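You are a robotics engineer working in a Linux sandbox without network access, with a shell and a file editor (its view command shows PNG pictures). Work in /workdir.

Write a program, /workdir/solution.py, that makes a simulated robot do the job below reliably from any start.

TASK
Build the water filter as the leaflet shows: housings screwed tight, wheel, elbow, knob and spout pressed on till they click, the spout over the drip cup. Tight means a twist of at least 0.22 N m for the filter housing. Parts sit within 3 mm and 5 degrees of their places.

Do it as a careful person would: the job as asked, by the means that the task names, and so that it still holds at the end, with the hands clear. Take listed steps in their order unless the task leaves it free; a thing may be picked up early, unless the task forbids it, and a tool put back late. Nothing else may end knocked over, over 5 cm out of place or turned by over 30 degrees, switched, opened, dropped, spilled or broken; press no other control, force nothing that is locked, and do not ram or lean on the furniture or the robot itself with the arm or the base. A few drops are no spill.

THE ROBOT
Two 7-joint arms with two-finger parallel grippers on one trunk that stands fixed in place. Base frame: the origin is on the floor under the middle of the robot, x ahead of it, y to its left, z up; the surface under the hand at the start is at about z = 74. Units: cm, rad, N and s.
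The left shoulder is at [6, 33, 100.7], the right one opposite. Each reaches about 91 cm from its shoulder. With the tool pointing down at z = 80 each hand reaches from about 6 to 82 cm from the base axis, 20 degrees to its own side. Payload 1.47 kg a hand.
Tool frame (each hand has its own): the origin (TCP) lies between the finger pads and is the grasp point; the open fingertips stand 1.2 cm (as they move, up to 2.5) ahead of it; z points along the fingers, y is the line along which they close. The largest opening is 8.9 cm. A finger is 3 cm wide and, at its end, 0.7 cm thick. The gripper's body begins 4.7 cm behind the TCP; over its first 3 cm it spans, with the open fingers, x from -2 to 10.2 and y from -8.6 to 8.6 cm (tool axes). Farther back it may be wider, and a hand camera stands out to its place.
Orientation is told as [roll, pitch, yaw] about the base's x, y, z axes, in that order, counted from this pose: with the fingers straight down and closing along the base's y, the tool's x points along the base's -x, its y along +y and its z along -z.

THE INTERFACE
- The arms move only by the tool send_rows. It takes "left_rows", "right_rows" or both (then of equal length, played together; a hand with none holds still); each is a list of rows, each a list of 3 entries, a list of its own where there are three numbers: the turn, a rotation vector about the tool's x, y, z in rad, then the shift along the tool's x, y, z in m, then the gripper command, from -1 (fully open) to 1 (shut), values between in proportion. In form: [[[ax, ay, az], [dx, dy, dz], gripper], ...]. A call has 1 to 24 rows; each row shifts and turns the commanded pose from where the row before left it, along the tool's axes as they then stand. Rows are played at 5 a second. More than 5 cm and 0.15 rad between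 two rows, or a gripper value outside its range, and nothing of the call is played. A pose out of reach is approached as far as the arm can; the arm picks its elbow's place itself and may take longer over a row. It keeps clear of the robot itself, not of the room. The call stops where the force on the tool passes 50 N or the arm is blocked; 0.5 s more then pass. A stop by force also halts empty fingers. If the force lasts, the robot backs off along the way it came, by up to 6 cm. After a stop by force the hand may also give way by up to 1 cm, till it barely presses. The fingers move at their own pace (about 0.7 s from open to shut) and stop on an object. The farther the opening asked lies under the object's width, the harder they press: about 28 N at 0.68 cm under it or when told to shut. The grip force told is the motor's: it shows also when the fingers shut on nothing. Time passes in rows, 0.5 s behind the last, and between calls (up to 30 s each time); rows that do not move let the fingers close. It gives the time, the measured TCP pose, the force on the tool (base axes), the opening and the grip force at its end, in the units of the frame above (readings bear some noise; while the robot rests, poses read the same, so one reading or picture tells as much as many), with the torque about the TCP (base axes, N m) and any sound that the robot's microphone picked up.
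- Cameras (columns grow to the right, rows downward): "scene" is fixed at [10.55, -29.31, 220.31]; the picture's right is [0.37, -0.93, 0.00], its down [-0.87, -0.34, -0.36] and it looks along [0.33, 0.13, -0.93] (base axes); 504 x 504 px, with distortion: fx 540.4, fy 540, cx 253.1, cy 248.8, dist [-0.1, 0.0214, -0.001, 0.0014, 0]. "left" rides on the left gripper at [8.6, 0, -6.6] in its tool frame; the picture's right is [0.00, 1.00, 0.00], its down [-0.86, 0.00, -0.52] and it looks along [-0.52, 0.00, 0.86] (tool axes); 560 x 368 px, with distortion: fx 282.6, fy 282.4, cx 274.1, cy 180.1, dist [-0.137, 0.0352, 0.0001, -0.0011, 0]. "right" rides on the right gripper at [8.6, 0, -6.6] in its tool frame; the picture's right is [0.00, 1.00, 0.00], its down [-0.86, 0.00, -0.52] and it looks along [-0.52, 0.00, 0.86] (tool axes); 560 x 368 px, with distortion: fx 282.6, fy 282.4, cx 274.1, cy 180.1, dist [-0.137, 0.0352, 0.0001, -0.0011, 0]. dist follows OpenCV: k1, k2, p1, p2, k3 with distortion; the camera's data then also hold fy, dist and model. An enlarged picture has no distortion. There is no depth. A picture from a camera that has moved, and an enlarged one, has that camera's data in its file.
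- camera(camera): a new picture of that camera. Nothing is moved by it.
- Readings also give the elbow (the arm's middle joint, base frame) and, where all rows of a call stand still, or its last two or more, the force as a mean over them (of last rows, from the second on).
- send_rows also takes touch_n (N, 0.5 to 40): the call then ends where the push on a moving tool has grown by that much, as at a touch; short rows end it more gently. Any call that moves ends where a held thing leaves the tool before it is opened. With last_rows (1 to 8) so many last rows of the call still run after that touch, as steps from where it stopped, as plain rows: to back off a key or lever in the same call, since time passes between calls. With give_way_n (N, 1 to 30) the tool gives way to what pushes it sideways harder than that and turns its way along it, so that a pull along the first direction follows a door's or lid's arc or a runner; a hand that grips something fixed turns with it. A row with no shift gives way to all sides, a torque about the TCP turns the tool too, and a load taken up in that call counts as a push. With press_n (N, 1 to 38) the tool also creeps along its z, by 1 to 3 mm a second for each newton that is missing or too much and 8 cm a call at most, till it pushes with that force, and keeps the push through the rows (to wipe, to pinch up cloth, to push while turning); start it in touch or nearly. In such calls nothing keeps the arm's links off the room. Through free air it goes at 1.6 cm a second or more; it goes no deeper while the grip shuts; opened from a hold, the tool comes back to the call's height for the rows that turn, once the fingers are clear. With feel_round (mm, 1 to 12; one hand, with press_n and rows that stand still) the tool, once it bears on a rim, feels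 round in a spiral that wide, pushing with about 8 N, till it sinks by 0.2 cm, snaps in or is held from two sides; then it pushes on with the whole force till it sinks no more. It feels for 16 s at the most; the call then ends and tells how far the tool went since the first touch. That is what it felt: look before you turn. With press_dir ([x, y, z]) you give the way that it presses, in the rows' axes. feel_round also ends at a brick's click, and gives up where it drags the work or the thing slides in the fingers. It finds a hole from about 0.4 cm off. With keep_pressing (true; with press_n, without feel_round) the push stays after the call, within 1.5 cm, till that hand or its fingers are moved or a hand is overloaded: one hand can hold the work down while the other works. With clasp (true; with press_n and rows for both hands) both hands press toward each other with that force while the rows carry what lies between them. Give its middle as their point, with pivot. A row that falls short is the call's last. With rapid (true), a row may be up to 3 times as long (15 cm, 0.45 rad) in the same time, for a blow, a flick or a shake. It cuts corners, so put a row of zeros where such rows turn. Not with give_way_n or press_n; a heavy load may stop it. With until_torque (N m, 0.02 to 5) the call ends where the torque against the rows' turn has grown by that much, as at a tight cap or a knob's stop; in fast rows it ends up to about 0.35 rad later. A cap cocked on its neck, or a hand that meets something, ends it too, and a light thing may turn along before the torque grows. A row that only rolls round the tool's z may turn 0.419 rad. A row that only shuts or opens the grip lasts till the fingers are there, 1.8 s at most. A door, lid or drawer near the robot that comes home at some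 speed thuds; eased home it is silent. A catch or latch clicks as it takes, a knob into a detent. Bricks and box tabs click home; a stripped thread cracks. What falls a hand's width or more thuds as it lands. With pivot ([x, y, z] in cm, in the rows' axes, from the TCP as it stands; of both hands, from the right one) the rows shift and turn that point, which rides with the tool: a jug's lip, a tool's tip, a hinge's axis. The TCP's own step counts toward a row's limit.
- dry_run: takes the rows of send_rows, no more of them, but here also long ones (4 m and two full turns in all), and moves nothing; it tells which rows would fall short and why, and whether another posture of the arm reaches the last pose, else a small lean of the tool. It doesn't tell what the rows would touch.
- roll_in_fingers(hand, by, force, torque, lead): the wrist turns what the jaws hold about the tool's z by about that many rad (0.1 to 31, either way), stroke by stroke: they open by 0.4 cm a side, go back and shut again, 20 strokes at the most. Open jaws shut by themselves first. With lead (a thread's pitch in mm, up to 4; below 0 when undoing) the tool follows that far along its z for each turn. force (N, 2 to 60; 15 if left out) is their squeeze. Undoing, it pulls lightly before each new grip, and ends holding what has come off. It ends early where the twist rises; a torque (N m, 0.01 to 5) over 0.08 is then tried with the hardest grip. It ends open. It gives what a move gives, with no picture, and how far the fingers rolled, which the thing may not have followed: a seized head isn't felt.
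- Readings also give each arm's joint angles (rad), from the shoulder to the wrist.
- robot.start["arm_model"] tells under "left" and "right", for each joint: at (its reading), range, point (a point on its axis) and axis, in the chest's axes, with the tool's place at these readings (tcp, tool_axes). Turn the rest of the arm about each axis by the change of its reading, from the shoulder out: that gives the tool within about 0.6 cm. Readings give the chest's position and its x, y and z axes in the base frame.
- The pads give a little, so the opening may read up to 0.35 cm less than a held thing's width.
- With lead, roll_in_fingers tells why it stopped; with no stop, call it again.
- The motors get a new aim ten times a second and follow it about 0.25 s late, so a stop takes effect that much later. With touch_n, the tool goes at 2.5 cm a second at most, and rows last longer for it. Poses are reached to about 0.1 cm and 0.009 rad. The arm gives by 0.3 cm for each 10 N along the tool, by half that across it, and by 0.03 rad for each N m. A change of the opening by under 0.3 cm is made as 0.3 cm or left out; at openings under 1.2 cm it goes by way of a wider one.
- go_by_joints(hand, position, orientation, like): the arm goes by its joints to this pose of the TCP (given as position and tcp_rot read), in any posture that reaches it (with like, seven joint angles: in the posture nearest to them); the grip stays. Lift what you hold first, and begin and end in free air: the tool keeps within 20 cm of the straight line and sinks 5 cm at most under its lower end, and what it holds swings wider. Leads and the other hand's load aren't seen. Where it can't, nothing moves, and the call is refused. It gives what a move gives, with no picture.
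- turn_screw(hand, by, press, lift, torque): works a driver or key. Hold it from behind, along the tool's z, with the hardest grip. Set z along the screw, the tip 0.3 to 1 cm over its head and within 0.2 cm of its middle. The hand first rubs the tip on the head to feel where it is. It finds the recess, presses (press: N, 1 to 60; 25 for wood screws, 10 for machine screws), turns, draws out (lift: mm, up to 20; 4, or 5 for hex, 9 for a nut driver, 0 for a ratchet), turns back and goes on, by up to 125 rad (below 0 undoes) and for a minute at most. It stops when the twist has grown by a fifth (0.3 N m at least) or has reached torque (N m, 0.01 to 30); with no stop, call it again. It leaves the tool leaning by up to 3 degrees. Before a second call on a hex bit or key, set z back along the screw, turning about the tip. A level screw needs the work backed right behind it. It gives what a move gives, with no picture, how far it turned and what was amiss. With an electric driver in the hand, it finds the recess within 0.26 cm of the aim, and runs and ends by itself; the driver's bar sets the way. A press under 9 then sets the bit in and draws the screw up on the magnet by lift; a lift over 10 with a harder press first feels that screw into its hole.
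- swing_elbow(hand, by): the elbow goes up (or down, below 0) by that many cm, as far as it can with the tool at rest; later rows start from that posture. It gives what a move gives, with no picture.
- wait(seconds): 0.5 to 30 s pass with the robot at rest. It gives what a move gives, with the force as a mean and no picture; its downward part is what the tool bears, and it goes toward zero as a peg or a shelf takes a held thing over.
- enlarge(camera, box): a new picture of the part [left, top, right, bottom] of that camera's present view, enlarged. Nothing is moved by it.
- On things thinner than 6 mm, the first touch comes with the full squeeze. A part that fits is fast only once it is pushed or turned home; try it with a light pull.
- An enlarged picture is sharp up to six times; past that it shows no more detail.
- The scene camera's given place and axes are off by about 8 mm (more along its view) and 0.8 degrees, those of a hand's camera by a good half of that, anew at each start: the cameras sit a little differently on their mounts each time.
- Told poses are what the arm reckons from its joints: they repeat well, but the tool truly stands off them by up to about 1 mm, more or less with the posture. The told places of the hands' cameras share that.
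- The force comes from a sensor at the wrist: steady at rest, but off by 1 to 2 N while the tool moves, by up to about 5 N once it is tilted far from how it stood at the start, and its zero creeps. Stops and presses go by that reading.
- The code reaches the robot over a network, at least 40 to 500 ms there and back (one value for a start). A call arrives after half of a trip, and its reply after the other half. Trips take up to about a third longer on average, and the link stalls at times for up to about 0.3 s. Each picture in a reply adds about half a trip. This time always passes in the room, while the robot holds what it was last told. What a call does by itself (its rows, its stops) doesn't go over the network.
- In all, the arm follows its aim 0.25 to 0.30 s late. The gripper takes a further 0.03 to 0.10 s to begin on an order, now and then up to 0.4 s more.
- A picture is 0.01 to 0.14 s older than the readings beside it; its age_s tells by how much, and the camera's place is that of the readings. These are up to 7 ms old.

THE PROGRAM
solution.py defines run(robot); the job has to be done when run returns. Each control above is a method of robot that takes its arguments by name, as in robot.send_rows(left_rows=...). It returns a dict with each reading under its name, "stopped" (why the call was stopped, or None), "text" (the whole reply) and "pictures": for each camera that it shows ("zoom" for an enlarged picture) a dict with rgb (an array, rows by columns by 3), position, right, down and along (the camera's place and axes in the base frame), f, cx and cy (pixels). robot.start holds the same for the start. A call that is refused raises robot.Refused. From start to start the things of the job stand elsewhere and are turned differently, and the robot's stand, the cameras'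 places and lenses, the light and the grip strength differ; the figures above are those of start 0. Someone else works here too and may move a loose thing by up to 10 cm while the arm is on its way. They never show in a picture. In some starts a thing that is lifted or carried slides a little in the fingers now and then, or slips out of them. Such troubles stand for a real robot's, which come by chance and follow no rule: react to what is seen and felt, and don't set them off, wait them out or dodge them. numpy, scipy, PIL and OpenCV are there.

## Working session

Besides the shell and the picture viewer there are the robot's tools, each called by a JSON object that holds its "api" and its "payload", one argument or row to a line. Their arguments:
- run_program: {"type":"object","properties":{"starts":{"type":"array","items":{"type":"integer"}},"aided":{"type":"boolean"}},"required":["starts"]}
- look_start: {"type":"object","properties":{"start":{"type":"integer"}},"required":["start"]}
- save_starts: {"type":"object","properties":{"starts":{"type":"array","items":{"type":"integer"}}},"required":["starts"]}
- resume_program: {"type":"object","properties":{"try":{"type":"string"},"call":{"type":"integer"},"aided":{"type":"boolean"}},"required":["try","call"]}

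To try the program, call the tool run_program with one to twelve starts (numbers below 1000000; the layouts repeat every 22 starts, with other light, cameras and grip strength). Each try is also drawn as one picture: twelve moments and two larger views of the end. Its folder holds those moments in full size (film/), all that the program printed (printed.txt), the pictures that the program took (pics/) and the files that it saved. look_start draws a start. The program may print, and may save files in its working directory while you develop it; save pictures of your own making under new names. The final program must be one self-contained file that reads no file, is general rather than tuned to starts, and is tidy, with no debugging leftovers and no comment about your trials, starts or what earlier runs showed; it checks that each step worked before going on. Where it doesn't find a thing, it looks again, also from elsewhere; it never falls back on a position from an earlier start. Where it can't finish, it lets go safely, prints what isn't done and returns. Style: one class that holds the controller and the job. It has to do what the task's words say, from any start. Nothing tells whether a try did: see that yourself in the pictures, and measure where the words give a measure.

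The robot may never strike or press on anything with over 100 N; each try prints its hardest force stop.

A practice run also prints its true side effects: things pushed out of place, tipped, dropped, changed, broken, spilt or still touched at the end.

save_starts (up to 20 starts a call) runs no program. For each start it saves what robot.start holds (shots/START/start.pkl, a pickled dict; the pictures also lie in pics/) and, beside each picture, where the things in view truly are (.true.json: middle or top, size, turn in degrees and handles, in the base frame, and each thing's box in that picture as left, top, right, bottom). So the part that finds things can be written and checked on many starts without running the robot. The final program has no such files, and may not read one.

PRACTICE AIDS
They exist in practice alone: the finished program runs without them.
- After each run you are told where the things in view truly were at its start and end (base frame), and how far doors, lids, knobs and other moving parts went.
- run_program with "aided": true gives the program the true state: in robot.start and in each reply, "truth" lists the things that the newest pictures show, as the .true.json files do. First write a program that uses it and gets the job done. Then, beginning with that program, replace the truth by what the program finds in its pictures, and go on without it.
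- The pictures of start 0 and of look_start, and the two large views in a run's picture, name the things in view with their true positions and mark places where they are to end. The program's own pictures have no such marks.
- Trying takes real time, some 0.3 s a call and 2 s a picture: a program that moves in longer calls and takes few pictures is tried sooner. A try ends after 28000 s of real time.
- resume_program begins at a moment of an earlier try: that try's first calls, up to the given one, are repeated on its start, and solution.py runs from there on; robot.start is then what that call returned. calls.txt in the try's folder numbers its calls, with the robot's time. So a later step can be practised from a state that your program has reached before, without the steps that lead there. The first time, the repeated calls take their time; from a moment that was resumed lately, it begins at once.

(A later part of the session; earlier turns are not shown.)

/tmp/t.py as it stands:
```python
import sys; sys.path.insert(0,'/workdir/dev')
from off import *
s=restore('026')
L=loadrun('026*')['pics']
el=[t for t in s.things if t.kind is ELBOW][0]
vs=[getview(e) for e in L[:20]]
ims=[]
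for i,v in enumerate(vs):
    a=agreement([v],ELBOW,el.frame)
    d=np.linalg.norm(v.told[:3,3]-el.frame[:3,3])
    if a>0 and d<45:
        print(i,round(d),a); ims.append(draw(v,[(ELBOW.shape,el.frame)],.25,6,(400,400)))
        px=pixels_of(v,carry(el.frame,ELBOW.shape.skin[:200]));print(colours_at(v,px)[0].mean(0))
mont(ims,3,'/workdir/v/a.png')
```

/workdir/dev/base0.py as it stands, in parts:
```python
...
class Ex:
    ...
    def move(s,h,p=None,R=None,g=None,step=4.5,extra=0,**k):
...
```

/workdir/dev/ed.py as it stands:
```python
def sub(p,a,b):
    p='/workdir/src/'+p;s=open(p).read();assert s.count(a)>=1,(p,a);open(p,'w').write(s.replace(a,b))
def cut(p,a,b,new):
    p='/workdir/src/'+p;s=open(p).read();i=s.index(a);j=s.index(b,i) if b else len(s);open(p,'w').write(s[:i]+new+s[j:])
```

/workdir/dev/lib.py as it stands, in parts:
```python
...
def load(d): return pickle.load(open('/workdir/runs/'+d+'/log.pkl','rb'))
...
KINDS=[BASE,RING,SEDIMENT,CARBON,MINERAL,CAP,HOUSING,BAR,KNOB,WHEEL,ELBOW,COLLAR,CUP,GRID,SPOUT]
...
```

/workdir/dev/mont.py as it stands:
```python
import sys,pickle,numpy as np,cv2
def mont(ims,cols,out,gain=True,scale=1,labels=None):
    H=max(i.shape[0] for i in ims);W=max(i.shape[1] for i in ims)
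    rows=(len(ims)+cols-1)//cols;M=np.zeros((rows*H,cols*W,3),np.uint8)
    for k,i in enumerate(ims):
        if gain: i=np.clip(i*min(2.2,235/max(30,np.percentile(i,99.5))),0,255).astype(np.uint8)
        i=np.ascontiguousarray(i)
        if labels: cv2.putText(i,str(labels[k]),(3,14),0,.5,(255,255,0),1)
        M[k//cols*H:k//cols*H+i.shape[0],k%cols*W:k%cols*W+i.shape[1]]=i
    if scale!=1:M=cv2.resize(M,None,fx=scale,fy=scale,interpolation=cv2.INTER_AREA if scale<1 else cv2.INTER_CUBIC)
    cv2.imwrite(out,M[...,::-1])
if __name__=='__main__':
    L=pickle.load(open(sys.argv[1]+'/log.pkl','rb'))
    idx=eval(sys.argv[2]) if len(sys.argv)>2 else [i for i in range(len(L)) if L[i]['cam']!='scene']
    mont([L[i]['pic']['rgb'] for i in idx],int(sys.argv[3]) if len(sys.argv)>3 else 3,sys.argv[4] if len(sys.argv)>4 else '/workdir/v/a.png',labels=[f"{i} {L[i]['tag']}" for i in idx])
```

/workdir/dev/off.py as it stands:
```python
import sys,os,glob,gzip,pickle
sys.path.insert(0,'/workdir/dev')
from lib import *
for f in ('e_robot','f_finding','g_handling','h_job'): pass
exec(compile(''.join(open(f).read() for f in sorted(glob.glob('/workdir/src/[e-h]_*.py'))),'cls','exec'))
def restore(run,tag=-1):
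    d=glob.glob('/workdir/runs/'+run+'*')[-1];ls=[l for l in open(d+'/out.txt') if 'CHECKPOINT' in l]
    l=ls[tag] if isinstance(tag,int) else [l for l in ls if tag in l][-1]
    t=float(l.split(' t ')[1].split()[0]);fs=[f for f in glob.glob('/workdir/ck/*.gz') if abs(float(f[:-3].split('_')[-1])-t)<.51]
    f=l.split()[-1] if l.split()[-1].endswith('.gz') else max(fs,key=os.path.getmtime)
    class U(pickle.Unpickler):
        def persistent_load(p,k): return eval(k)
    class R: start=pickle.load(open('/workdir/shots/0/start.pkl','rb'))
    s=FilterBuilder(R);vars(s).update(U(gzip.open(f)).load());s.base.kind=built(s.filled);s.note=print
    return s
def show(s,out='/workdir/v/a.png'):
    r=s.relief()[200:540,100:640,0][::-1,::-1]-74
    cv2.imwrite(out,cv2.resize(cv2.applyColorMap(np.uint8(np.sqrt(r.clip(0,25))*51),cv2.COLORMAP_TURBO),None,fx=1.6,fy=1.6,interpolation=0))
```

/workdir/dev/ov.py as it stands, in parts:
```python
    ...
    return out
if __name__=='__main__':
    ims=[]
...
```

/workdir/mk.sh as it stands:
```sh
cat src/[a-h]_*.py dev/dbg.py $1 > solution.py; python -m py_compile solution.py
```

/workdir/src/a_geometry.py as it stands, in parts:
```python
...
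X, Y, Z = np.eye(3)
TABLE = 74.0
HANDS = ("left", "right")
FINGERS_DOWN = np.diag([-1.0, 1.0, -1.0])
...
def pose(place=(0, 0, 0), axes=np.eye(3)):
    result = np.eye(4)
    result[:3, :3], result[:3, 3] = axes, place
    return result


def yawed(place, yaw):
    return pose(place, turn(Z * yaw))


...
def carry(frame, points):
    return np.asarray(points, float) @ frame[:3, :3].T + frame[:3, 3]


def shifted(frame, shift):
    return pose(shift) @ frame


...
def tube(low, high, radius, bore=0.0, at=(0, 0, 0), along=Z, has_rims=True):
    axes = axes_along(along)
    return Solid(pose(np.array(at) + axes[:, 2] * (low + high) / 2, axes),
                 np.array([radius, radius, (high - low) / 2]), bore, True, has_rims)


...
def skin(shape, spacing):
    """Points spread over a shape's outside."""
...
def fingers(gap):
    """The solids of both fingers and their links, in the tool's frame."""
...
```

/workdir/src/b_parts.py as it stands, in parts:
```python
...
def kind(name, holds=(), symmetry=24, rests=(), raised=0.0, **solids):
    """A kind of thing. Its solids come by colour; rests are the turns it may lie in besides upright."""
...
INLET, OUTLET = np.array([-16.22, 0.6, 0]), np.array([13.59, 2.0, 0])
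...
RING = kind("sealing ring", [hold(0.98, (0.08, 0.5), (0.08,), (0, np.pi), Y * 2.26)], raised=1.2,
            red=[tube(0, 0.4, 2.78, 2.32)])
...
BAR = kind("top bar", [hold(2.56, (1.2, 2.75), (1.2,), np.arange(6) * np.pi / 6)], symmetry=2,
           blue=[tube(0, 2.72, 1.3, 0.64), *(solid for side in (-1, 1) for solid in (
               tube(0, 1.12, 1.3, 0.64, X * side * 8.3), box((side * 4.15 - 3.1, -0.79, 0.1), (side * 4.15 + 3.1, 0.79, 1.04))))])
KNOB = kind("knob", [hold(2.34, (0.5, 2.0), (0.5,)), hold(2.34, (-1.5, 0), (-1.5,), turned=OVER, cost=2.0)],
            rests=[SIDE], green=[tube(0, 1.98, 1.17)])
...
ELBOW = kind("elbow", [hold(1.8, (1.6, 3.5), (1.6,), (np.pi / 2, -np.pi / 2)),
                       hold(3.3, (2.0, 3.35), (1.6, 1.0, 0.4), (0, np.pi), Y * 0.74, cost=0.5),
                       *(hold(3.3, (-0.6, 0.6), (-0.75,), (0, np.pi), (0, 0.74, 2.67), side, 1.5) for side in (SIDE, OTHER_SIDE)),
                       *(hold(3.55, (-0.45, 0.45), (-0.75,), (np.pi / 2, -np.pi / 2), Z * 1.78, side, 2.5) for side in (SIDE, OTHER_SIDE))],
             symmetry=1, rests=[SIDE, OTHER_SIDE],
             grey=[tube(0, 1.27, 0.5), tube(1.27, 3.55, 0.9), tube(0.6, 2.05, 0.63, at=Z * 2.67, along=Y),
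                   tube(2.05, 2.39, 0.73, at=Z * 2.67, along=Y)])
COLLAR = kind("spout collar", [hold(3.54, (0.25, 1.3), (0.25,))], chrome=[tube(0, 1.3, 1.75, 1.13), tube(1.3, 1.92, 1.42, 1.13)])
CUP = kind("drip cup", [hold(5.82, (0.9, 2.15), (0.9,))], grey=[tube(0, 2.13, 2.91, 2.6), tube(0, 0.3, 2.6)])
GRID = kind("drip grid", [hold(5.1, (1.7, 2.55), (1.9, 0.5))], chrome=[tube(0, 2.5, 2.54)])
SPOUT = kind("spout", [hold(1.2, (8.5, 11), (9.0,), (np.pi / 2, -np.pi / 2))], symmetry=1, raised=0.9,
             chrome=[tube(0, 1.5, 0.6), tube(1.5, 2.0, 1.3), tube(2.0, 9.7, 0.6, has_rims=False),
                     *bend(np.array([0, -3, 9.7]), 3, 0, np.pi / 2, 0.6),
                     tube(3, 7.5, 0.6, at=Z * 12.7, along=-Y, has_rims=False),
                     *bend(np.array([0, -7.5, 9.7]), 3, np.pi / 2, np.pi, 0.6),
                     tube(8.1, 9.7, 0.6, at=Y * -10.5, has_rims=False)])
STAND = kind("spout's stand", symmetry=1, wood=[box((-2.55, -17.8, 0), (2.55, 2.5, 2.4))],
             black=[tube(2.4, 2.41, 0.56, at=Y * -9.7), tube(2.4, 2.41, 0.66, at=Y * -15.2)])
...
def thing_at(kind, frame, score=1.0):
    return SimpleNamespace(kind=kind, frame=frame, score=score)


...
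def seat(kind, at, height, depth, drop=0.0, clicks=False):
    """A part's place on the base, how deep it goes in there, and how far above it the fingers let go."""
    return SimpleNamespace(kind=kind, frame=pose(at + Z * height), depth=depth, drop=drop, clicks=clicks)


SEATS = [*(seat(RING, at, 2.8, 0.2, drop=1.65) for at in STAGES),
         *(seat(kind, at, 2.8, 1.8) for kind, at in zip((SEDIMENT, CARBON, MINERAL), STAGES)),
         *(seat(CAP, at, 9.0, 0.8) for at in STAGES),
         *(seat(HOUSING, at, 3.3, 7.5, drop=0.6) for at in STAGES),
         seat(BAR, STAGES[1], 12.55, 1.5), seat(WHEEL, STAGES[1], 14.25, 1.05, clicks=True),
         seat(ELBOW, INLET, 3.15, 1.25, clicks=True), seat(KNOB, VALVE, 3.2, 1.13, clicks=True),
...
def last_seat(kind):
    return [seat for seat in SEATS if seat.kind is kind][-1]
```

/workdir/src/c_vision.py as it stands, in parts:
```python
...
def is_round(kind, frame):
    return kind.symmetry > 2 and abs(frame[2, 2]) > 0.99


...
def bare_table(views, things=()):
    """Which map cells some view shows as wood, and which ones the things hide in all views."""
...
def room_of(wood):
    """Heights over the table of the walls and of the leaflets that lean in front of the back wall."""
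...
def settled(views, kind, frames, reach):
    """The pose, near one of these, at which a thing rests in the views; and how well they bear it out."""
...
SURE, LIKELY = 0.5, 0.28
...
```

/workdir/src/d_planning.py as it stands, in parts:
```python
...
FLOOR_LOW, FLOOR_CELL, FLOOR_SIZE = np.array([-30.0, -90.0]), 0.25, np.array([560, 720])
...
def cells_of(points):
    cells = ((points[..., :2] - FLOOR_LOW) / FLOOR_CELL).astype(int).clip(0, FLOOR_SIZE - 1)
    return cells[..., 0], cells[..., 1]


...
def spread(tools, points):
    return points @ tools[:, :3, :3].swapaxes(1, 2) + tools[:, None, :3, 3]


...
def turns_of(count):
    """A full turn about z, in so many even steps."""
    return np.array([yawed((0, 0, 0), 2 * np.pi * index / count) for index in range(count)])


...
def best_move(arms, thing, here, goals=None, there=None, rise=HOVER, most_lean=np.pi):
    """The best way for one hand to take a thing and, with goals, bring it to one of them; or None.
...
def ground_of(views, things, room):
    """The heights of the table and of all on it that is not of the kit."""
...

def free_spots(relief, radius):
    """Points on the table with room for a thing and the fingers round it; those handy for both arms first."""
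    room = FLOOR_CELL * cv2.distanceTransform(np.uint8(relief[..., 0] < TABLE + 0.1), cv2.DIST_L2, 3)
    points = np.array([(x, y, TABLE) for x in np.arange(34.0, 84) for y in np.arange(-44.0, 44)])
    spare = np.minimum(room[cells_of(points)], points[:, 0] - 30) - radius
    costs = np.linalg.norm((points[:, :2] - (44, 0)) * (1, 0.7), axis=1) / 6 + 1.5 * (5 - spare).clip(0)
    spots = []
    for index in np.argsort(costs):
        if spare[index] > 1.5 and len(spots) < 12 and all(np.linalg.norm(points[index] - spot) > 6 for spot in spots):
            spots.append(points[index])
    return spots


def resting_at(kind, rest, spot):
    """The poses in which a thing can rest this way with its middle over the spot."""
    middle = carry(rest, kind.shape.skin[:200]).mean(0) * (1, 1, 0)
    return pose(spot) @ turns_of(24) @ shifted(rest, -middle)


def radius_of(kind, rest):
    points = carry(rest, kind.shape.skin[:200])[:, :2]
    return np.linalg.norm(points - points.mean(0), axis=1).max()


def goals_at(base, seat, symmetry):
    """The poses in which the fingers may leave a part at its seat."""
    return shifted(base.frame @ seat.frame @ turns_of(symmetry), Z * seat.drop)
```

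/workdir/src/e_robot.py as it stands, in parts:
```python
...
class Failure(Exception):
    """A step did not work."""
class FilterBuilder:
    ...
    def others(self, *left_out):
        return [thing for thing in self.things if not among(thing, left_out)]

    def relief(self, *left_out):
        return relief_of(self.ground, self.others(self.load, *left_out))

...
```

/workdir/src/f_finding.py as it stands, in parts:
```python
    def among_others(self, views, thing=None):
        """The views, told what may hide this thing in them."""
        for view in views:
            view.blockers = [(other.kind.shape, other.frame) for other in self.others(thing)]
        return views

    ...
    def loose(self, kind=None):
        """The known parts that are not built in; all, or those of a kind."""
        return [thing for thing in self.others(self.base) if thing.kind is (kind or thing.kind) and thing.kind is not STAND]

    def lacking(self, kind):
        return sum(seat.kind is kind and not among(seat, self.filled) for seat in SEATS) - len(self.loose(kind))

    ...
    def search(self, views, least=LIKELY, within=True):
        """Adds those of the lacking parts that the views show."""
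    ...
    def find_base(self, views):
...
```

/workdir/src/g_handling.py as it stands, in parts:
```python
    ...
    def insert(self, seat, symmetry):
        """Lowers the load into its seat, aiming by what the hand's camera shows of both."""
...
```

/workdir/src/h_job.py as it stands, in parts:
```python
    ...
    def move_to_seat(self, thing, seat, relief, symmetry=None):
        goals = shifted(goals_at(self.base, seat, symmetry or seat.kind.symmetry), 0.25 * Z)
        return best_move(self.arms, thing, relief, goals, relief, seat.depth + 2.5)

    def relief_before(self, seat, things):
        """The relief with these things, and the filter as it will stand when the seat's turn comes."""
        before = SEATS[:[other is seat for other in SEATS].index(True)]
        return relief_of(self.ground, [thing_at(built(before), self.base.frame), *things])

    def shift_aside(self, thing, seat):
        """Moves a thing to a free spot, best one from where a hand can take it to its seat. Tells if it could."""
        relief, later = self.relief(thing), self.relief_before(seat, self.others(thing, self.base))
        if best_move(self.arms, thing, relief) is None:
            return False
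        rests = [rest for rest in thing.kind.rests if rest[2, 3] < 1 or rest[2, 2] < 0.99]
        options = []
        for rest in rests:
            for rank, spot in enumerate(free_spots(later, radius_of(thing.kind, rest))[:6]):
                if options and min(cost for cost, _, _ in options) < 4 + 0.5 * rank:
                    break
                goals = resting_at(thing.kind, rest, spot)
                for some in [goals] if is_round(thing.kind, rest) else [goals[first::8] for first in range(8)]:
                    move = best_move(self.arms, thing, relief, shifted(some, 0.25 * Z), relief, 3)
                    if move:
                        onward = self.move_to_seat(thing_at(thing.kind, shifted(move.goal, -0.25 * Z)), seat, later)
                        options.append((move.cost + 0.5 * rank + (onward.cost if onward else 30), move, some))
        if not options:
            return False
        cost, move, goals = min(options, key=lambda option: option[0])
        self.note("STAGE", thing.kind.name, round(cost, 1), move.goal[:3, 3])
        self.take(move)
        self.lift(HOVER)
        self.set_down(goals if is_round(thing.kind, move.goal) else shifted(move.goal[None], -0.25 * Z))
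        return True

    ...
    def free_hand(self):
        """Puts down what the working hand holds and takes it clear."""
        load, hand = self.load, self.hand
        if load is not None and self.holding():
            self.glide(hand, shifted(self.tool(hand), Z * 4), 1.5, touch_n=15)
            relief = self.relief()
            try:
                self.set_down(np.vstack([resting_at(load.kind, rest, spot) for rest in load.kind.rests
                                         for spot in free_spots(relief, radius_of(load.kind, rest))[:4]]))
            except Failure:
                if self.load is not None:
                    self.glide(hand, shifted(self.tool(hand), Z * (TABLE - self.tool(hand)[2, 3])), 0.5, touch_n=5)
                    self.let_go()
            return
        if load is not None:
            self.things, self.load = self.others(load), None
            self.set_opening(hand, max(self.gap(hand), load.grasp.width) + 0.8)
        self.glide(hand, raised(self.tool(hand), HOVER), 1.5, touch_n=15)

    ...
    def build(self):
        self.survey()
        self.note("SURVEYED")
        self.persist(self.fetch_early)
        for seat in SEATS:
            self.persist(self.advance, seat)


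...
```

View /workdir/v/a.png

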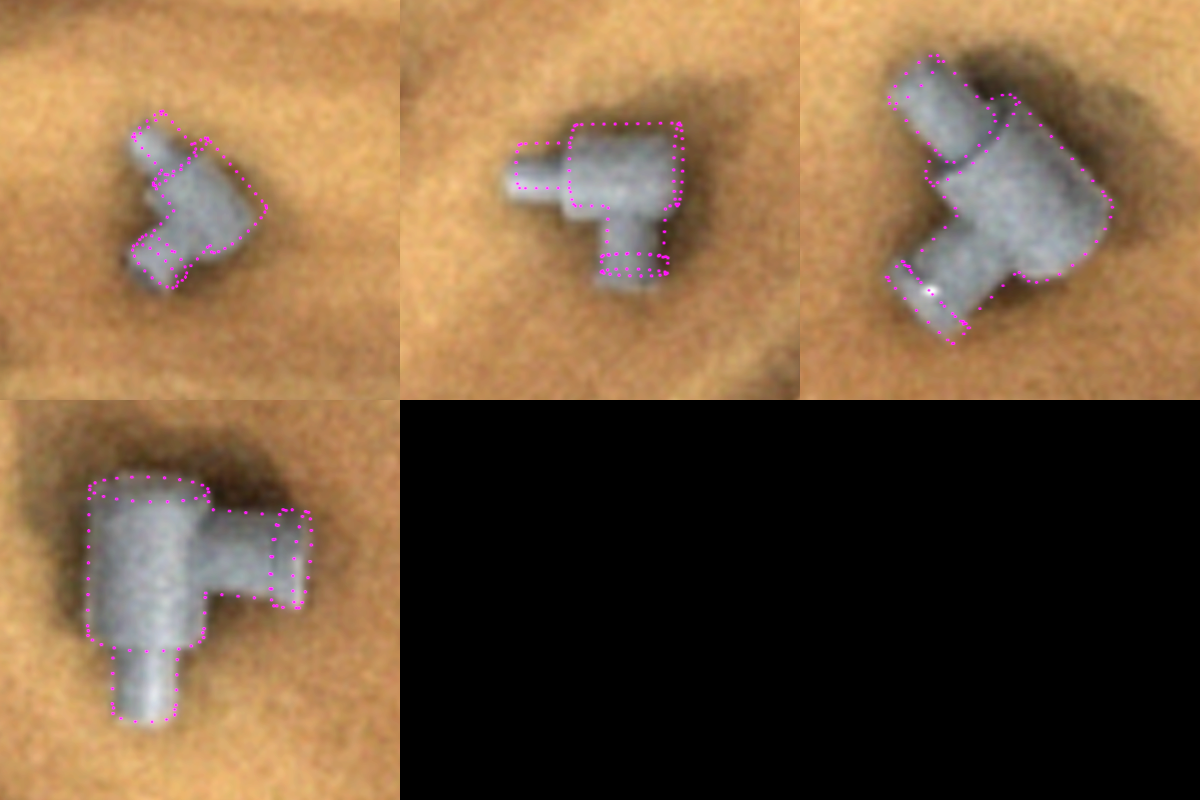

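```bash
cd /workdir/dev; cat > /tmp/e.py <<'E'
import sys; sys.path.insert(0,'/workdir/dev')
from ed import *
sub('b_parts.py','''tube(0.6, 2.05, 0.63, at=Z * 2.67, along=Y),
                   tube(2.05, 2.39, 0.73, at=Z * 2.67, along=Y)])''','''
                   tube(0.6, 2.05, 0.63, at=Z * 2.67, along=Y, has_rims=False),
                   tube(2.05, 2.39, 0.73, at=Z * 2.67, along=Y, has_rims=False)])''')
sub('b_parts.py','0.9), \n','0.9),\n')
E
python /tmp/e.py; python /tmp/t.py | grep -v '^\['; cd ..; rm ck/*; sh mk.sh dev/x0.py
```

```text
1 43 0.33361988867411263
2 40 0.4173914042688597
17 25 0.5314233295097954
18 27 0.5180036412960087
```

{"api": "run_program", "payload": {
  "starts": [23],
  "aided": true
}}

```text
start 23: the program ran to its end; ended at 218 s after 101 calls; force stops 0; side effects: none; picture: runs/027_start23/film.png
truly, at the start (base frame, cm): water filter base middle [61.4, -8.5, 76.4], turned -90.0 degrees; sealing ring middle [56.0, 32.5, 75.4], turned 88.0 degrees; sediment cartridge middle [43.9, 10.4, 77.5], turned 54.0 degrees; cartridge cap middle [46.4, -50.7, 75.1], turned 31.0 degrees; sealing ring middle [55.8, 25.0, 75.4], turned 88.0 degrees; carbon cartridge middle [42.2, -4.8, 77.5], turned 167.0 degrees; cartridge cap middle [38.0, -17.4, 75.1], turned -134.0 degrees; sealing ring middle [55.6, 17.5, 75.4], turned 88.0 degrees; mineral cartridge middle [74.8, 11.0, 77.5], turned -68.0 degrees; cartridge cap middle [46.8, -27.4, 75.1], turned 96.0 degrees; top bar middle [76.3, -4.5, 75.4], turned -89.0 degrees; spout collar middle [74.2, -20.6, 75.0], turned 111.0 degrees; drip cup middle [46.7, -15.2, 75.1], turned -94.0 degrees; drip grid middle [55.9, -42.0, 75.3], turned 74.0 degrees; filter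 housing middle [46.3, 34.6, 76.7], turned 89.0 degrees; filter housing middle [84.4, 23.4, 76.7], turned 92.0 degrees
truly, at the end (base frame, cm): water filter base middle [61.4, -8.5, 76.4], turned -90.0 degrees; sealing ring middle [56.0, 32.5, 75.4], turned 88.0 degrees; sediment cartridge middle [43.9, 10.4, 77.5], turned 54.0 degrees; sealing ring middle [55.8, 25.0, 75.4], turned 88.0 degrees; carbon cartridge middle [42.2, -4.8, 77.5], turned 167.0 degrees; cartridge cap middle [38.0, -17.4, 75.1], turned -134.0 degrees; sealing ring middle [55.6, 17.5, 75.4], turned 88.0 degrees; mineral cartridge middle [48.2, 1.7, 77.5], turned -68.0 degrees; cartridge cap middle [46.8, -27.4, 75.1], turned 96.0 degrees; top bar middle [76.3, -4.5, 75.4], turned -89.0 degrees; spout collar middle [39.0, 3.1, 75.0], turned 81.0 degrees; drip cup middle [46.7, -15.2, 75.1], turned -94.0 degrees; drip grid middle [55.9, -42.0, 75.3], turned 74.0 degrees; filter housing middle [46.3, 34.6, 76.7], turned 89.0 degrees; filter housing middle [84.4, 23.4, 76.7], turned 92.0 degrees; filter housing middle [65.3, 23.9, 76.7], turned 103.0 degrees
Trying again: no hand can get at the top bar.
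Trying again: no hand can get at the top bar.
Trying again: no hand can get at the top bar.
Trying again: no hand can get at the top bar.
t call last):
  File "solution.py", line 1760, in run
    try: main(s)
         ~~~~^^^
  File "solution.py", line 1764, in main
    if not s.resumed: return s.build()
                             ~~~~~~~^^
  File "solution.py", line 1674, in build
    self.persist(self.fetch_early)
    ~~~~~~~~~~~~^^^^^^^^^^^^^^^^^^
  File "solution.py", line 1667, in persist
    self.note("FAILURE", failure)
    ~~~~~~~~~^^^^^^^^^^^^^^^^^^^^
  File "solution.py", line 1736, in note
    if s.fails > MAXFAIL: raise SystemError('enough')
                          ^^^^^^^^^^^^^^^^^^^^^^^^^^^
SystemError: enough
```

```bash
cd /workdir/dev; cat > /tmp/t.py <<'E'
import sys; sys.path.insert(0,'/workdir/dev')
from off import *
s=restore('027')
show(s)
bar=s.loose(BAR)[0];seat=last_seat(BAR)
print(bar.frame)
m=best_move(s.arms,bar,s.relief(bar));print(m and (m.cost,m.hand,m.grasp.lean))
later=s.relief_before(seat,s.others(bar,s.base))
print(radius_of(BAR,np.eye(4)),free_spots(later,radius_of(BAR,np.eye(4))))
E
python /tmp/t.py; cat xl.py | head -40
```

```text
[[-0.015 -1.     0.    76.254]
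 [ 1.    -0.015  0.    -4.429]
 [ 0.     0.     1.    74.   ]
 [ 0.     0.     0.     1.   ]]
(np.float64(1.5863600577207904), 'left', np.float64(0.5235987755982987))
9.753160087975282 []
def plan(s, seat, lean=np.pi, anyyaw=False):
    best = None
    goals = s.base.frame @ seat.frame @ turns_of(RING if anyyaw else seat.kind)
    for t in [t for t in s.things if t.kind is seat.kind and t.seat is None]:
        r = s.relief(t)
        m = best_move(s.arms, t, r, shifted(goals, .25 * Z), r, seat.depth + 2.5, lean)
        if m and (best is None or m.cost < best[1].cost): best = t, m
    if best: s.note('PLAN', seat.kind.name, best[1].hand, round(best[1].cost, 1), 'lean', np.degrees(best[1].grasp.lean), 'w', best[1].grasp.width)
    return best
def aim(s, seat, anyyaw=False, steps=(0.4,)):
    t = s.load; h = t.hand
    local = seat.frame @ turns_of(RING if anyyaw else seat.kind)
    local = local[s.bring_over(s.base.frame @ local, seat.depth + 2.5)]
    for rise in steps:
        v = s.picture(h); s.refit(s.base, [v], .3); s.refit_load(v)
        s.glide(h, shifted(s.base.frame @ local, Z * (seat.depth + rise)) @ inverse(t.in_hand))
    v = s.picture(h); s.refit(s.base, [v], .2); s.refit_load(v)
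    s.note('off', (s.base.frame @ local - t.frame)[:3, 3])
    return s.base.frame @ local @ inverse(t.in_hand)
def height(s): return carry(inverse(s.base.frame) @ s.tool(s.load.hand) @ s.load.in_hand, (0, 0, 0))
def down(s, goal, extra=.6, n=5):
    h = s.load.hand
    r = s.glide(h, shifted(goal, -Z * extra), .15, touch_n=n); s.note('height', height(s)); return r
def way(s): return (-Z @ s.tool(s.load.hand)[:3, :3]).tolist()
def feel(s, n=10, mm=3):
    s.send(s.load.hand, [STILL] * 3, press_n=n, feel_round=mm, press_dir=way(s)); s.note('height', height(s))
def press(s, n=10, rows=6):
    s.send(s.load.hand, [STILL] * rows, press_n=n, press_dir=way(s)); s.note('height', height(s))
def done(s, seat, name):
    t = s.load; h = t.hand
    s.picture(h); s.let_go(); t.seat = seat; s.picture(h); s.true_local(name)
def ck(s, tag):
    s.send('right', [STILL]); s.checkpoint(tag)
```

View /workdir/v/a.png

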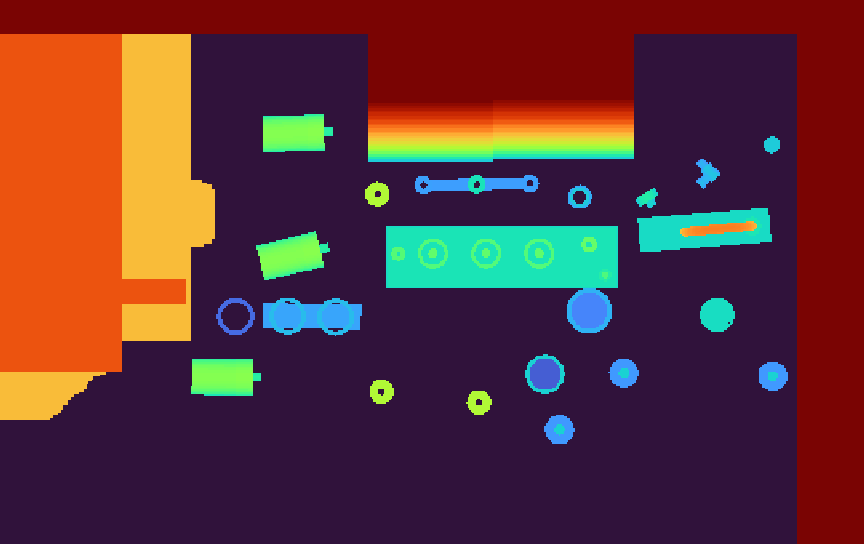

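```bash
cd /workdir/dev; cat > /tmp/e.py <<'E'
import sys; sys.path.insert(0,'/workdir/dev')
from ed import *
cut('d_planning.py','def free_spots','def goals_at','''def free_places(relief, kind, rest, count):
    """For a few spots on the table, the handiest first: the poses there in which a thing leaves room for the fingers."""
    free = relief[..., 0] < TABLE + 0.1
    free[:cells_of(np.array([TABLE_FRONT, 0]))[0]] = False
    room = FLOOR_CELL * cv2.distanceTransform(np.uint8(free), cv2.DIST_L2, 3)
    frames = turns_of(24) @ shifted(rest, -carry(rest, kind.shape.skin[:200]).mean(0) * (1, 1, 0))
    spots = np.array([(x, y, TABLE) for x in np.arange(34.0, 84) for y in np.arange(-44.0, 44)])
    spare = np.array([room[cells_of(spots[:, None] + points)].min(1) for points in spread(frames, kind.shape.skin[:60])]).T
    costs = np.linalg.norm((spots[:, :2] - (44, 0)) * (1, 0.7), axis=1) / 6 + 1.5 * (5 - spare.max(1)).clip(0)
    costs[spare.max(1) < 1.8] = np.inf
    places = []
    while len(places) < count and costs.min() < np.inf:
        best = costs.argmin()
        places.append(pose(spots[best]) @ frames[spare[best] > min(spare[best].max() - 0.7, 4)])
        costs[np.linalg.norm(spots - spots[best], axis=1) < 6] = np.inf
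    return places


''')
sub('a_geometry.py','TABLE = 74.0\n','TABLE, TABLE_FRONT = 74.0, 30.0\n')
sub('h_job.py','''            for rank, spot in enumerate(free_spots(later, radius_of(thing.kind, rest))[:6]):''','''            for rank, goals in enumerate(free_places(later, thing.kind, rest, 6)):''')
sub('h_job.py','''                goals = resting_at(thing.kind, rest, spot)
                for some in [goals] if is_round(thing.kind, rest) else [goals[first::8] for first in range(8)]:''','''                for some in [goals] if is_round(thing.kind, rest) else [goals[first::6] for first in range(min(len(goals), 6))]:''')
sub('h_job.py','''np.vstack([resting_at(load.kind, rest, spot) for rest in load.kind.rests
                                         for spot in free_spots(relief, radius_of(load.kind, rest))[:4]]))''','''np.vstack([goals for rest in load.kind.rests for goals in free_places(relief, load.kind, rest, 4)]))''')
E
python /tmp/e.py
cat > mkworld.py <<'E'
# offline survey from the logged survey views -> /workdir/w/N.pkl
from off import *
os.makedirs('/workdir/w',exist_ok=True)
for n in eval(sys.argv[1]):
    L,views,ls=survey(n)
    class R: start=pickle.load(open('/workdir/shots/0/start.pkl','rb'))
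    s=FilterBuilder(R)
    s.room=room_of(bare_table(views)[0]);s.find_base(views);s.search(views)
    for spout in s.loose(SPOUT):
        guess = shifted(spout.frame, Z * (TABLE - spout.frame[2, 3]))
        s.things.append(thing_at(STAND, settled(s.among_others(views), STAND, [guess], 0.5)[0]))
    s.ground=ground_of(views,s.things,s.room)
    print(n,'lack',[q.kind.name for q in SEATS if s.lacking(q.kind)],'unsure',[(t.kind.name,round(t.score,2)) for t in s.loose() if t.score<SURE],'rings',[round(t.frame[2,3]-74,1) for t in s.loose(RING)],flush=True)
    pickle.dump(dict(ground=s.ground,room=s.room,things=[(t.kind.name,t.frame,t.score) for t in s.things]),open('/workdir/w/%d.pkl'%n,'wb'))
E
cat > dry.py <<'E'
from off import *
def world(n,cls=FilterBuilder):
    class R: start=pickle.load(open('/workdir/shots/0/start.pkl','rb'))
    s=cls(R);d=pickle.load(open('/workdir/w/%d.pkl'%n,'rb'));s.ground,s.room=d['ground'],d['room']
    s.things=[thing_at([k for k in KINDS+[STAND] if k.name==a][0],f,sc) for a,f,sc in d['things']];s.base=s.things[0];s.log=[]
    return s
class Dry(FilterBuilder):
    def take(s,m):
        s.m=m;s.load=m.thing;s.log.append('%s%s%.0f/%.0f'%(m.thing.kind.name.split()[-1][:4],m.hand[0].upper(),m.cost,np.degrees(m.grasp.lean)))
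    def lift(s,r):pass
    def set_down(s,goals,depth=0):
        s.load.frame=goals[np.abs(goals-s.m.goal).sum((1,2)).argmin()];s.log[-1]+='>(%.0f,%.0f)'%tuple(s.load.frame[:2,3]);s.load=None
    def put_in(s,move,seat,sym):
        s.take(move);s.load.frame=shifted(move.goal,-Z*(.25+seat.drop));s.load=None
        if move.cost<6 and sym==seat.kind.symmetry and move.grasp.lean<.6:s.log.pop()
    def screw_tight(s,h):
        assert best_move(s.arms,h,s.relief(h),most_lean=.01)
    def picture(s,h):pass
    def refit(s,*a):return True
    def persist(s,step,*a):
        for i in range(10):
            if step(*a):return
        raise Failure('loop')
    def survey(s):pass
if __name__=='__main__':
  for n in eval(sys.argv[1]):
    s=world(n,Dry);t=time.time()
    try:s.build()
    except Failure as e:s.log.append('FAIL %s'%e)
    print(n,'%.0fs'%(time.time()-t),*s.log,flush=True)
E
(python mkworld.py "range(22,32)" > /tmp/w1 2>&1 & python mkworld.py "range(32,42)" > /tmp/w2 2>&1; wait); cat /tmp/w1 /tmp/w2
```

```text
22 lack [] unsure [('spout', np.float64(0.3))] rings [np.float64(1.2), np.float64(1.2), np.float64(1.2)]
23 lack [] unsure [('elbow', np.float64(0.38)), ('spout', np.float64(0.39))] rings [np.float64(1.2), np.float64(1.2), np.float64(1.2)]
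24 lack [] unsure [] rings [np.float64(1.2), np.float64(1.2), np.float64(1.2)]
25 lack [] unsure [('elbow', np.float64(0.48))] rings [np.float64(1.2), np.float64(1.2), np.float64(1.2)]
26 lack [] unsure [] rings [np.float64(1.2), np.float64(1.2), np.float64(1.2)]
27 lack [] unsure [('sediment cartridge', np.float64(0.42)), ('drip grid', np.float64(0.34)), ('spout collar', np.float64(0.39))] rings [np.float64(1.2), np.float64(1.2), np.float64(1.2)]
28 lack [] unsure [('elbow', np.float64(0.49))] rings [np.float64(1.2), np.float64(1.2), np.float64(1.2)]
29 lack [] unsure [] rings [np.float64(1.2), np.float64(1.2), np.float64(1.2)]
30 lack [] unsure [] rings [np.float64(1.2), np.float64(1.2), np.float64(1.2)]
31 lack [] unsure [('sediment cartridge', np.float64(0.4)), ('elbow', np.float64(0.37))] rings [np.float64(1.2), np.float64(1.2), np.float64(1.2)]
32 lack [] unsure [('elbow', np.float64(0.49))] rings [np.float64(1.2), np.float64(1.2), np.float64(1.2)]
33 lack [] unsure [('wheel', np.float64(0.46))] rings [np.float64(1.2), np.float64(1.2), np.float64(1.2)]
34 lack [] unsure [('elbow', np.float64(0.47))] rings [np.float64(1.2), np.float64(1.2), np.float64(1.2)]
35 lack [] unsure [('elbow', np.float64(0.48))] rings [np.float64(1.2), np.float64(1.2), np.float64(1.2)]
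36 lack [] unsure [('elbow', np.float64(0.43))] rings [np.float64(1.2), np.float64(1.2), np.float64(1.2)]
37 lack [] unsure [] rings [np.float64(1.2), np.float64(1.2), np.float64(1.2)]
38 lack [] unsure [('drip grid', np.float64(0.38)), ('spout collar', np.float64(0.42)), ('elbow', np.float64(0.48))] rings [np.float64(1.2), np.float64(1.2), np.float64(1.2)]
39 lack [] unsure [('elbow', np.float64(0.41))] rings [np.float64(1.2), np.float64(1.2), np.float64(1.2)]
40 lack [] unsure [('cartridge cap', np.float64(0.5)), ('elbow', np.float64(0.48)), ('spout', np.float64(0.36))] rings [np.float64(1.2), np.float64(1.2), np.float64(1.2)]
41 lack [] unsure [('elbow', np.float64(0.49))] rings [np.float64(1.2), np.float64(1.2), np.float64(1.2)]
```

```bash
cd /workdir/dev; export OMP_NUM_THREADS=1; (timeout 560 python dry.py "range(22,32)" > /tmp/w1 2>&1 & timeout 560 python dry.py "range(32,42)" > /tmp/w2 2>&1; wait); cat /tmp/w1 /tmp/w2
```

```text
22 10s barL3/30>(38,4) cartL3/45 spouR4/60>(72,-54) capR8/0 housL6/75 elboR6/75 elboL5/15 elboL2/15 elboL2/15 elboL2/15 elboL2/15 elboL2/15 elboL2/15 elboL2/15 elboL2/15 FAIL loop
23 18s barR2/15>(46,2) ringL0/0>(40,19) housL3/60 housL7/90 wheeR5/90 elboR2/90>(46,-1) elboL4/75 elboL15/0 spouR12/30
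24 25s barL2/30>(45,2) housL3/45 housL6/75 housL9/90>(50,9) spouR1/15>(71,-28) elboR4/90>(45,0) elboL4/75 elboL3/15 elboL15/0 spouR0/0>(71,-28) gridR1/15>(44,0)
25 19s barR1/15>(45,4) housL4/75 housL4/75 elboR2/90>(46,-1) elboL4/75 elboL3/15 elboL15/0 gridR2/15>(44,0)
26 24s barL2/30>(54,3) spouR1/15>(71,-28) elboR9/90>(46,-1) elboL5/75 elboL4/15 elboL15/0 collR1/15>(44,0) collL6/60
27 111s housR3/45 housL5/90 housL6/75 spouR1/0>(71,-25) elboR5/60>(47,8) elboL2/90>(47,8) elboL2/90>(47,8) elboL2/90>(47,8) elboL2/90>(47,8) elboL2/90>(47,8) elboL2/90>(47,8) elboL2/90>(47,8) elboL2/90>(47,8) FAIL loop
28 12s barL1/15>(39,-13) housL4/60 housL8/105>(49,3) FAIL no hand can get at the elbow
29 20s barL2/30>(44,-1) ringL1/0>(52,11) cartL3/45 capR3/45 housL9/90 spouR1/15>(71,-27) elboR5/90>(46,-1) elboL4/75 elboL15/0 collL5/60
30 7s housL3/45 housL4/60 housL6/90 elboR5/75 elboL14/75 FAIL no hand can get at the drip cup
31 4s FAIL no hand can get at the sediment cartridge
32 7s capR5/60 housL3/60 housL6/90 elboR6/75 FAIL no hand can get at the elbow
33 7s housL3/45 housL3/45 FAIL no hand can get at the filter housing
34 120s spouR1/15>(72,-28) housL3/45 housL4/60 housL6/90 elboR3/105>(50,7) elboL2/90>(50,7) elboL2/90>(50,7) elboL2/90>(50,7) elboL2/90>(50,7) elboL2/90>(50,7) elboL2/90>(50,7) elboL2/90>(50,7) elboL2/90>(50,7) elboL2/90>(50,7) FAIL loop
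35 4s barL2/15>(52,-0) FAIL no hand can get at the sealing ring
36 20s barL2/15>(44,-0) knobL2/15>(52,0) capR4/45 housL7/75 elboR4/90>(46,-1) elboL4/75 elboL4/15 elboL15/0
37 18s elboR11/90>(42,-2) cartL3/45 housL3/60 housL3/60 housL6/90 elboL4/75 elboL3/15 elboL15/0
38 16s barR1/0>(44,-1) housL6/90 elboR3/90>(46,-1) elboL4/75 elboL3/15 elboL15/0 FAIL no hand can get at the spout collar
39 15s housL5/90 housL6/105>(47,3) housL7/90>(47,3) spouR1/15>(73,-33) elboR6/60 elboL5/15 elboL8/60
40 17s cartL3/45 capR9/60 spouR3/45>(71,-53) capR5/45 housL9/90 elboR2/90>(46,-1) elboL4/75 elboL15/0
41 22s barL1/15>(46,-6) capR3/45 housL4/60 housL5/90 housL6/105>(48,5) spouR2/15>(71,-43) elboR10/90>(45,2) elboL4/75 elboL3/15 elboL15/0 gridR1/15>(44,0)
```

```bash
cd /workdir; ls v | head -30; ls runs/003_start0/pics runs/002_start1/pics | head -60
```

```text
a.png
b.png
c.png
o0.png
o1.png
runs/002_start1/pics:
000_left.json
000_left.png
000_right.json
000_right.png
000_scene.json
000_scene.png

runs/003_start0/pics:
000_left.json
000_left.png
000_right.json
000_right.png
000_scene.json
000_scene.png
003_scene.json
003_scene.png
004_zoom.json
004_zoom.png
005_zoom.json
005_zoom.png
006_zoom.json
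006_zoom.png
007_zoom.json
007_zoom.png
008_zoom.json
008_zoom.png
009_zoom.json
009_zoom.png
010_zoom.json
010_zoom.png
011_zoom.json
011_zoom.png
012_zoom.json
012_zoom.png
014_right.json
014_right.png
015_zoom.json
015_zoom.png
016_zoom.json
016_zoom.png
```

```bash
cd /workdir/dev; python - <<'E'
import cv2,glob
from mont import mont
fs=sorted(glob.glob('/workdir/runs/003_start0/pics/*zoom.png'));print([(f[-12:-9],cv2.imread(f).shape[:2]) for f in fs])
mont([cv2.resize(cv2.imread(f)[...,::-1],(280,190)) for f in fs],4,'/workdir/v/a.png',labels=[f[-12:-9] for f in fs])
E
```

```text
[('004', (504, 504)), ('005', (504, 504)), ('006', (504, 504)), ('007', (504, 504)), ('008', (504, 504)), ('009', (504, 504)), ('010', (504, 504)), ('011', (504, 504)), ('012', (504, 504)), ('015', (369, 560)), ('016', (369, 560))]
```

View /workdir/v/a.png

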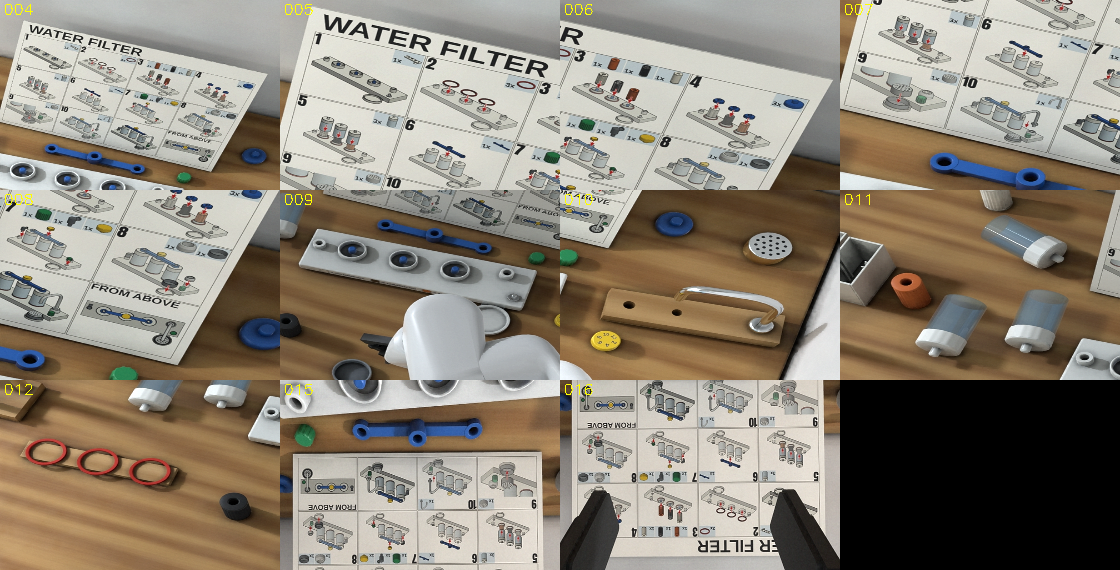

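```bash
cd /workdir/dev; cat > /tmp/t.py <<'E'
import sys; sys.path.insert(0,'/workdir/dev')
from dry import *
for n in eval(sys.argv[1]):
    s=world(n,Dry);q=last_seat(ELBOW);el=s.loose(ELBOW)[0]
    rest=[t for t in s.things if t.kind in (STAND,KNOB,COLLAR,CUP,GRID)]
    r=s.relief_before(q,rest)
    out=[]
    for at,h in ((OUTLET,3.43),):
      for k in range(0,360,30):
        f=s.base.frame@yawed(at+Z*h,np.radians(k))
        on=s.move_to_seat(thing_at(ELBOW,f),q,r)
        m=on and best_move(s.arms,el,r,shifted(f[None],.25*Z),r,3.8)
        if on: out.append('%d:%s%.0f/%.0f<%s'%(k,on.hand[0],on.cost,np.degrees(on.grasp.lean),m and '%s%.0f'%(m.hand[0],m.cost)))
    d=s.move_to_seat(el,q,r)
    print(n,s.base.frame[:2,3].round(),el.frame[:2,3].round(),'x up' if el.frame[2,0]>0 else 'x dn','direct',d and round(d.cost),*out,flush=True)
E
export OMP_NUM_THREADS=1; (timeout 560 python /tmp/t.py "range(22,32)" > /tmp/w1 2>&1 & timeout 560 python /tmp/t.py "range(32,42)" > /tmp/w2 2>&1; wait); cat /tmp/w1 /tmp/w2
```

```text
22 [ 66. -14.] [ 47. -34.] x up direct None 0:r5/0<r6 30:r5/0<None 60:r12/0<None 150:r5/0<None 180:r5/0<None 210:r5/0<None 240:r5/0<None 330:r6/0<r5
23 [65. -8.] [ 80. -40.] x up direct None
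24 [66. -3.] [ 78. -41.] x up direct None 90:l13/60<None 120:l5/45<None
25 [65. -3.] [ 57. -36.] x up direct None 60:r11/90<None 90:l12/75<None
26 [66. -3.] [ 78. -36.] x up direct None
27 [48. -3.] [ 64. -48.] x up direct None 0:l5/0<r6 30:l5/0<r6 60:l12/0<None 90:l9/90<r6 120:r7/15<None 150:r3/15<None 180:r2/15<None 210:r2/15<None 240:r3/15<None 270:r8/75<r8 330:l6/0<r6
28 [65. -3.] [ 78. -35.] x up direct None 60:r12/90<None
29 [66. -5.] [ 82. -32.] x up direct None
30 [52.  4.] [ 78. -21.] x up direct None 0:l5/0<None 30:l5/0<None 60:l11/0<None 90:r9/75<None 120:r4/30<None 150:l5/0<None 180:l5/0<None 210:l2/15<None 240:l3/15<None 270:l4/30<r5 300:l14/75<None 330:l6/0<None
31 [64. -4.] [ 45. -14.] x up direct None 60:r8/90<None 90:l12/75<None 120:l7/60<None
32 [50. -2.] [ 45. -29.] x up direct None 0:l5/0<r6 30:l5/0<None 60:l11/90<r6 90:l9/90<r5 120:l9/90<None 150:l5/0<None 180:l5/0<None 210:l5/0<None 240:l5/0<None 270:r8/75<r5 330:l6/0<r4
33 [59. -9.] [ 46. -14.] x up direct None 0:r5/0<l4 30:r5/0<r5 60:r12/0<r4 120:r7/15<None 150:r2/15<None 180:r2/15<None 210:r2/15<None 240:r3/15<None 270:r4/30<None 300:r7/60<None 330:r6/0<l4
34 [52. -4.] [ 79. -37.] x up direct None 0:r5/0<None 30:r5/0<None 60:r12/0<None 90:l9/90<None 120:l8/90<None 150:r5/0<None 180:r5/0<None 210:r6/0<None 240:r6/0<None 330:r6/0<None
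35 [65. -4.] [ 77. -45.] x up direct None 60:r9/90<None
36 [65. -4.] [ 46. -42.] x up direct None 60:r10/90<None
37 [65. -3.] [ 67. -25.] x up direct None 90:l15/75<None
38 [65. -4.] [ 46. -36.] x up direct None 0:l9/75<None 30:r8/75<None 60:r8/75<None
39 [65. -8.] [ 55. -31.] x up direct None 0:r9/75<r12 30:r7/60<r13 60:r7/60<None 90:r7/60<None
40 [ 65. -13.] [ 74. -34.] x up direct None 0:r5/0<None 30:r5/0<None 60:r12/0<None 150:r5/0<None 180:r5/0<None 210:r5/0<None 240:r5/0<None 330:r6/0<None
41 [65. -4.] [ 82. -28.] x up direct None 90:l16/75<None
```

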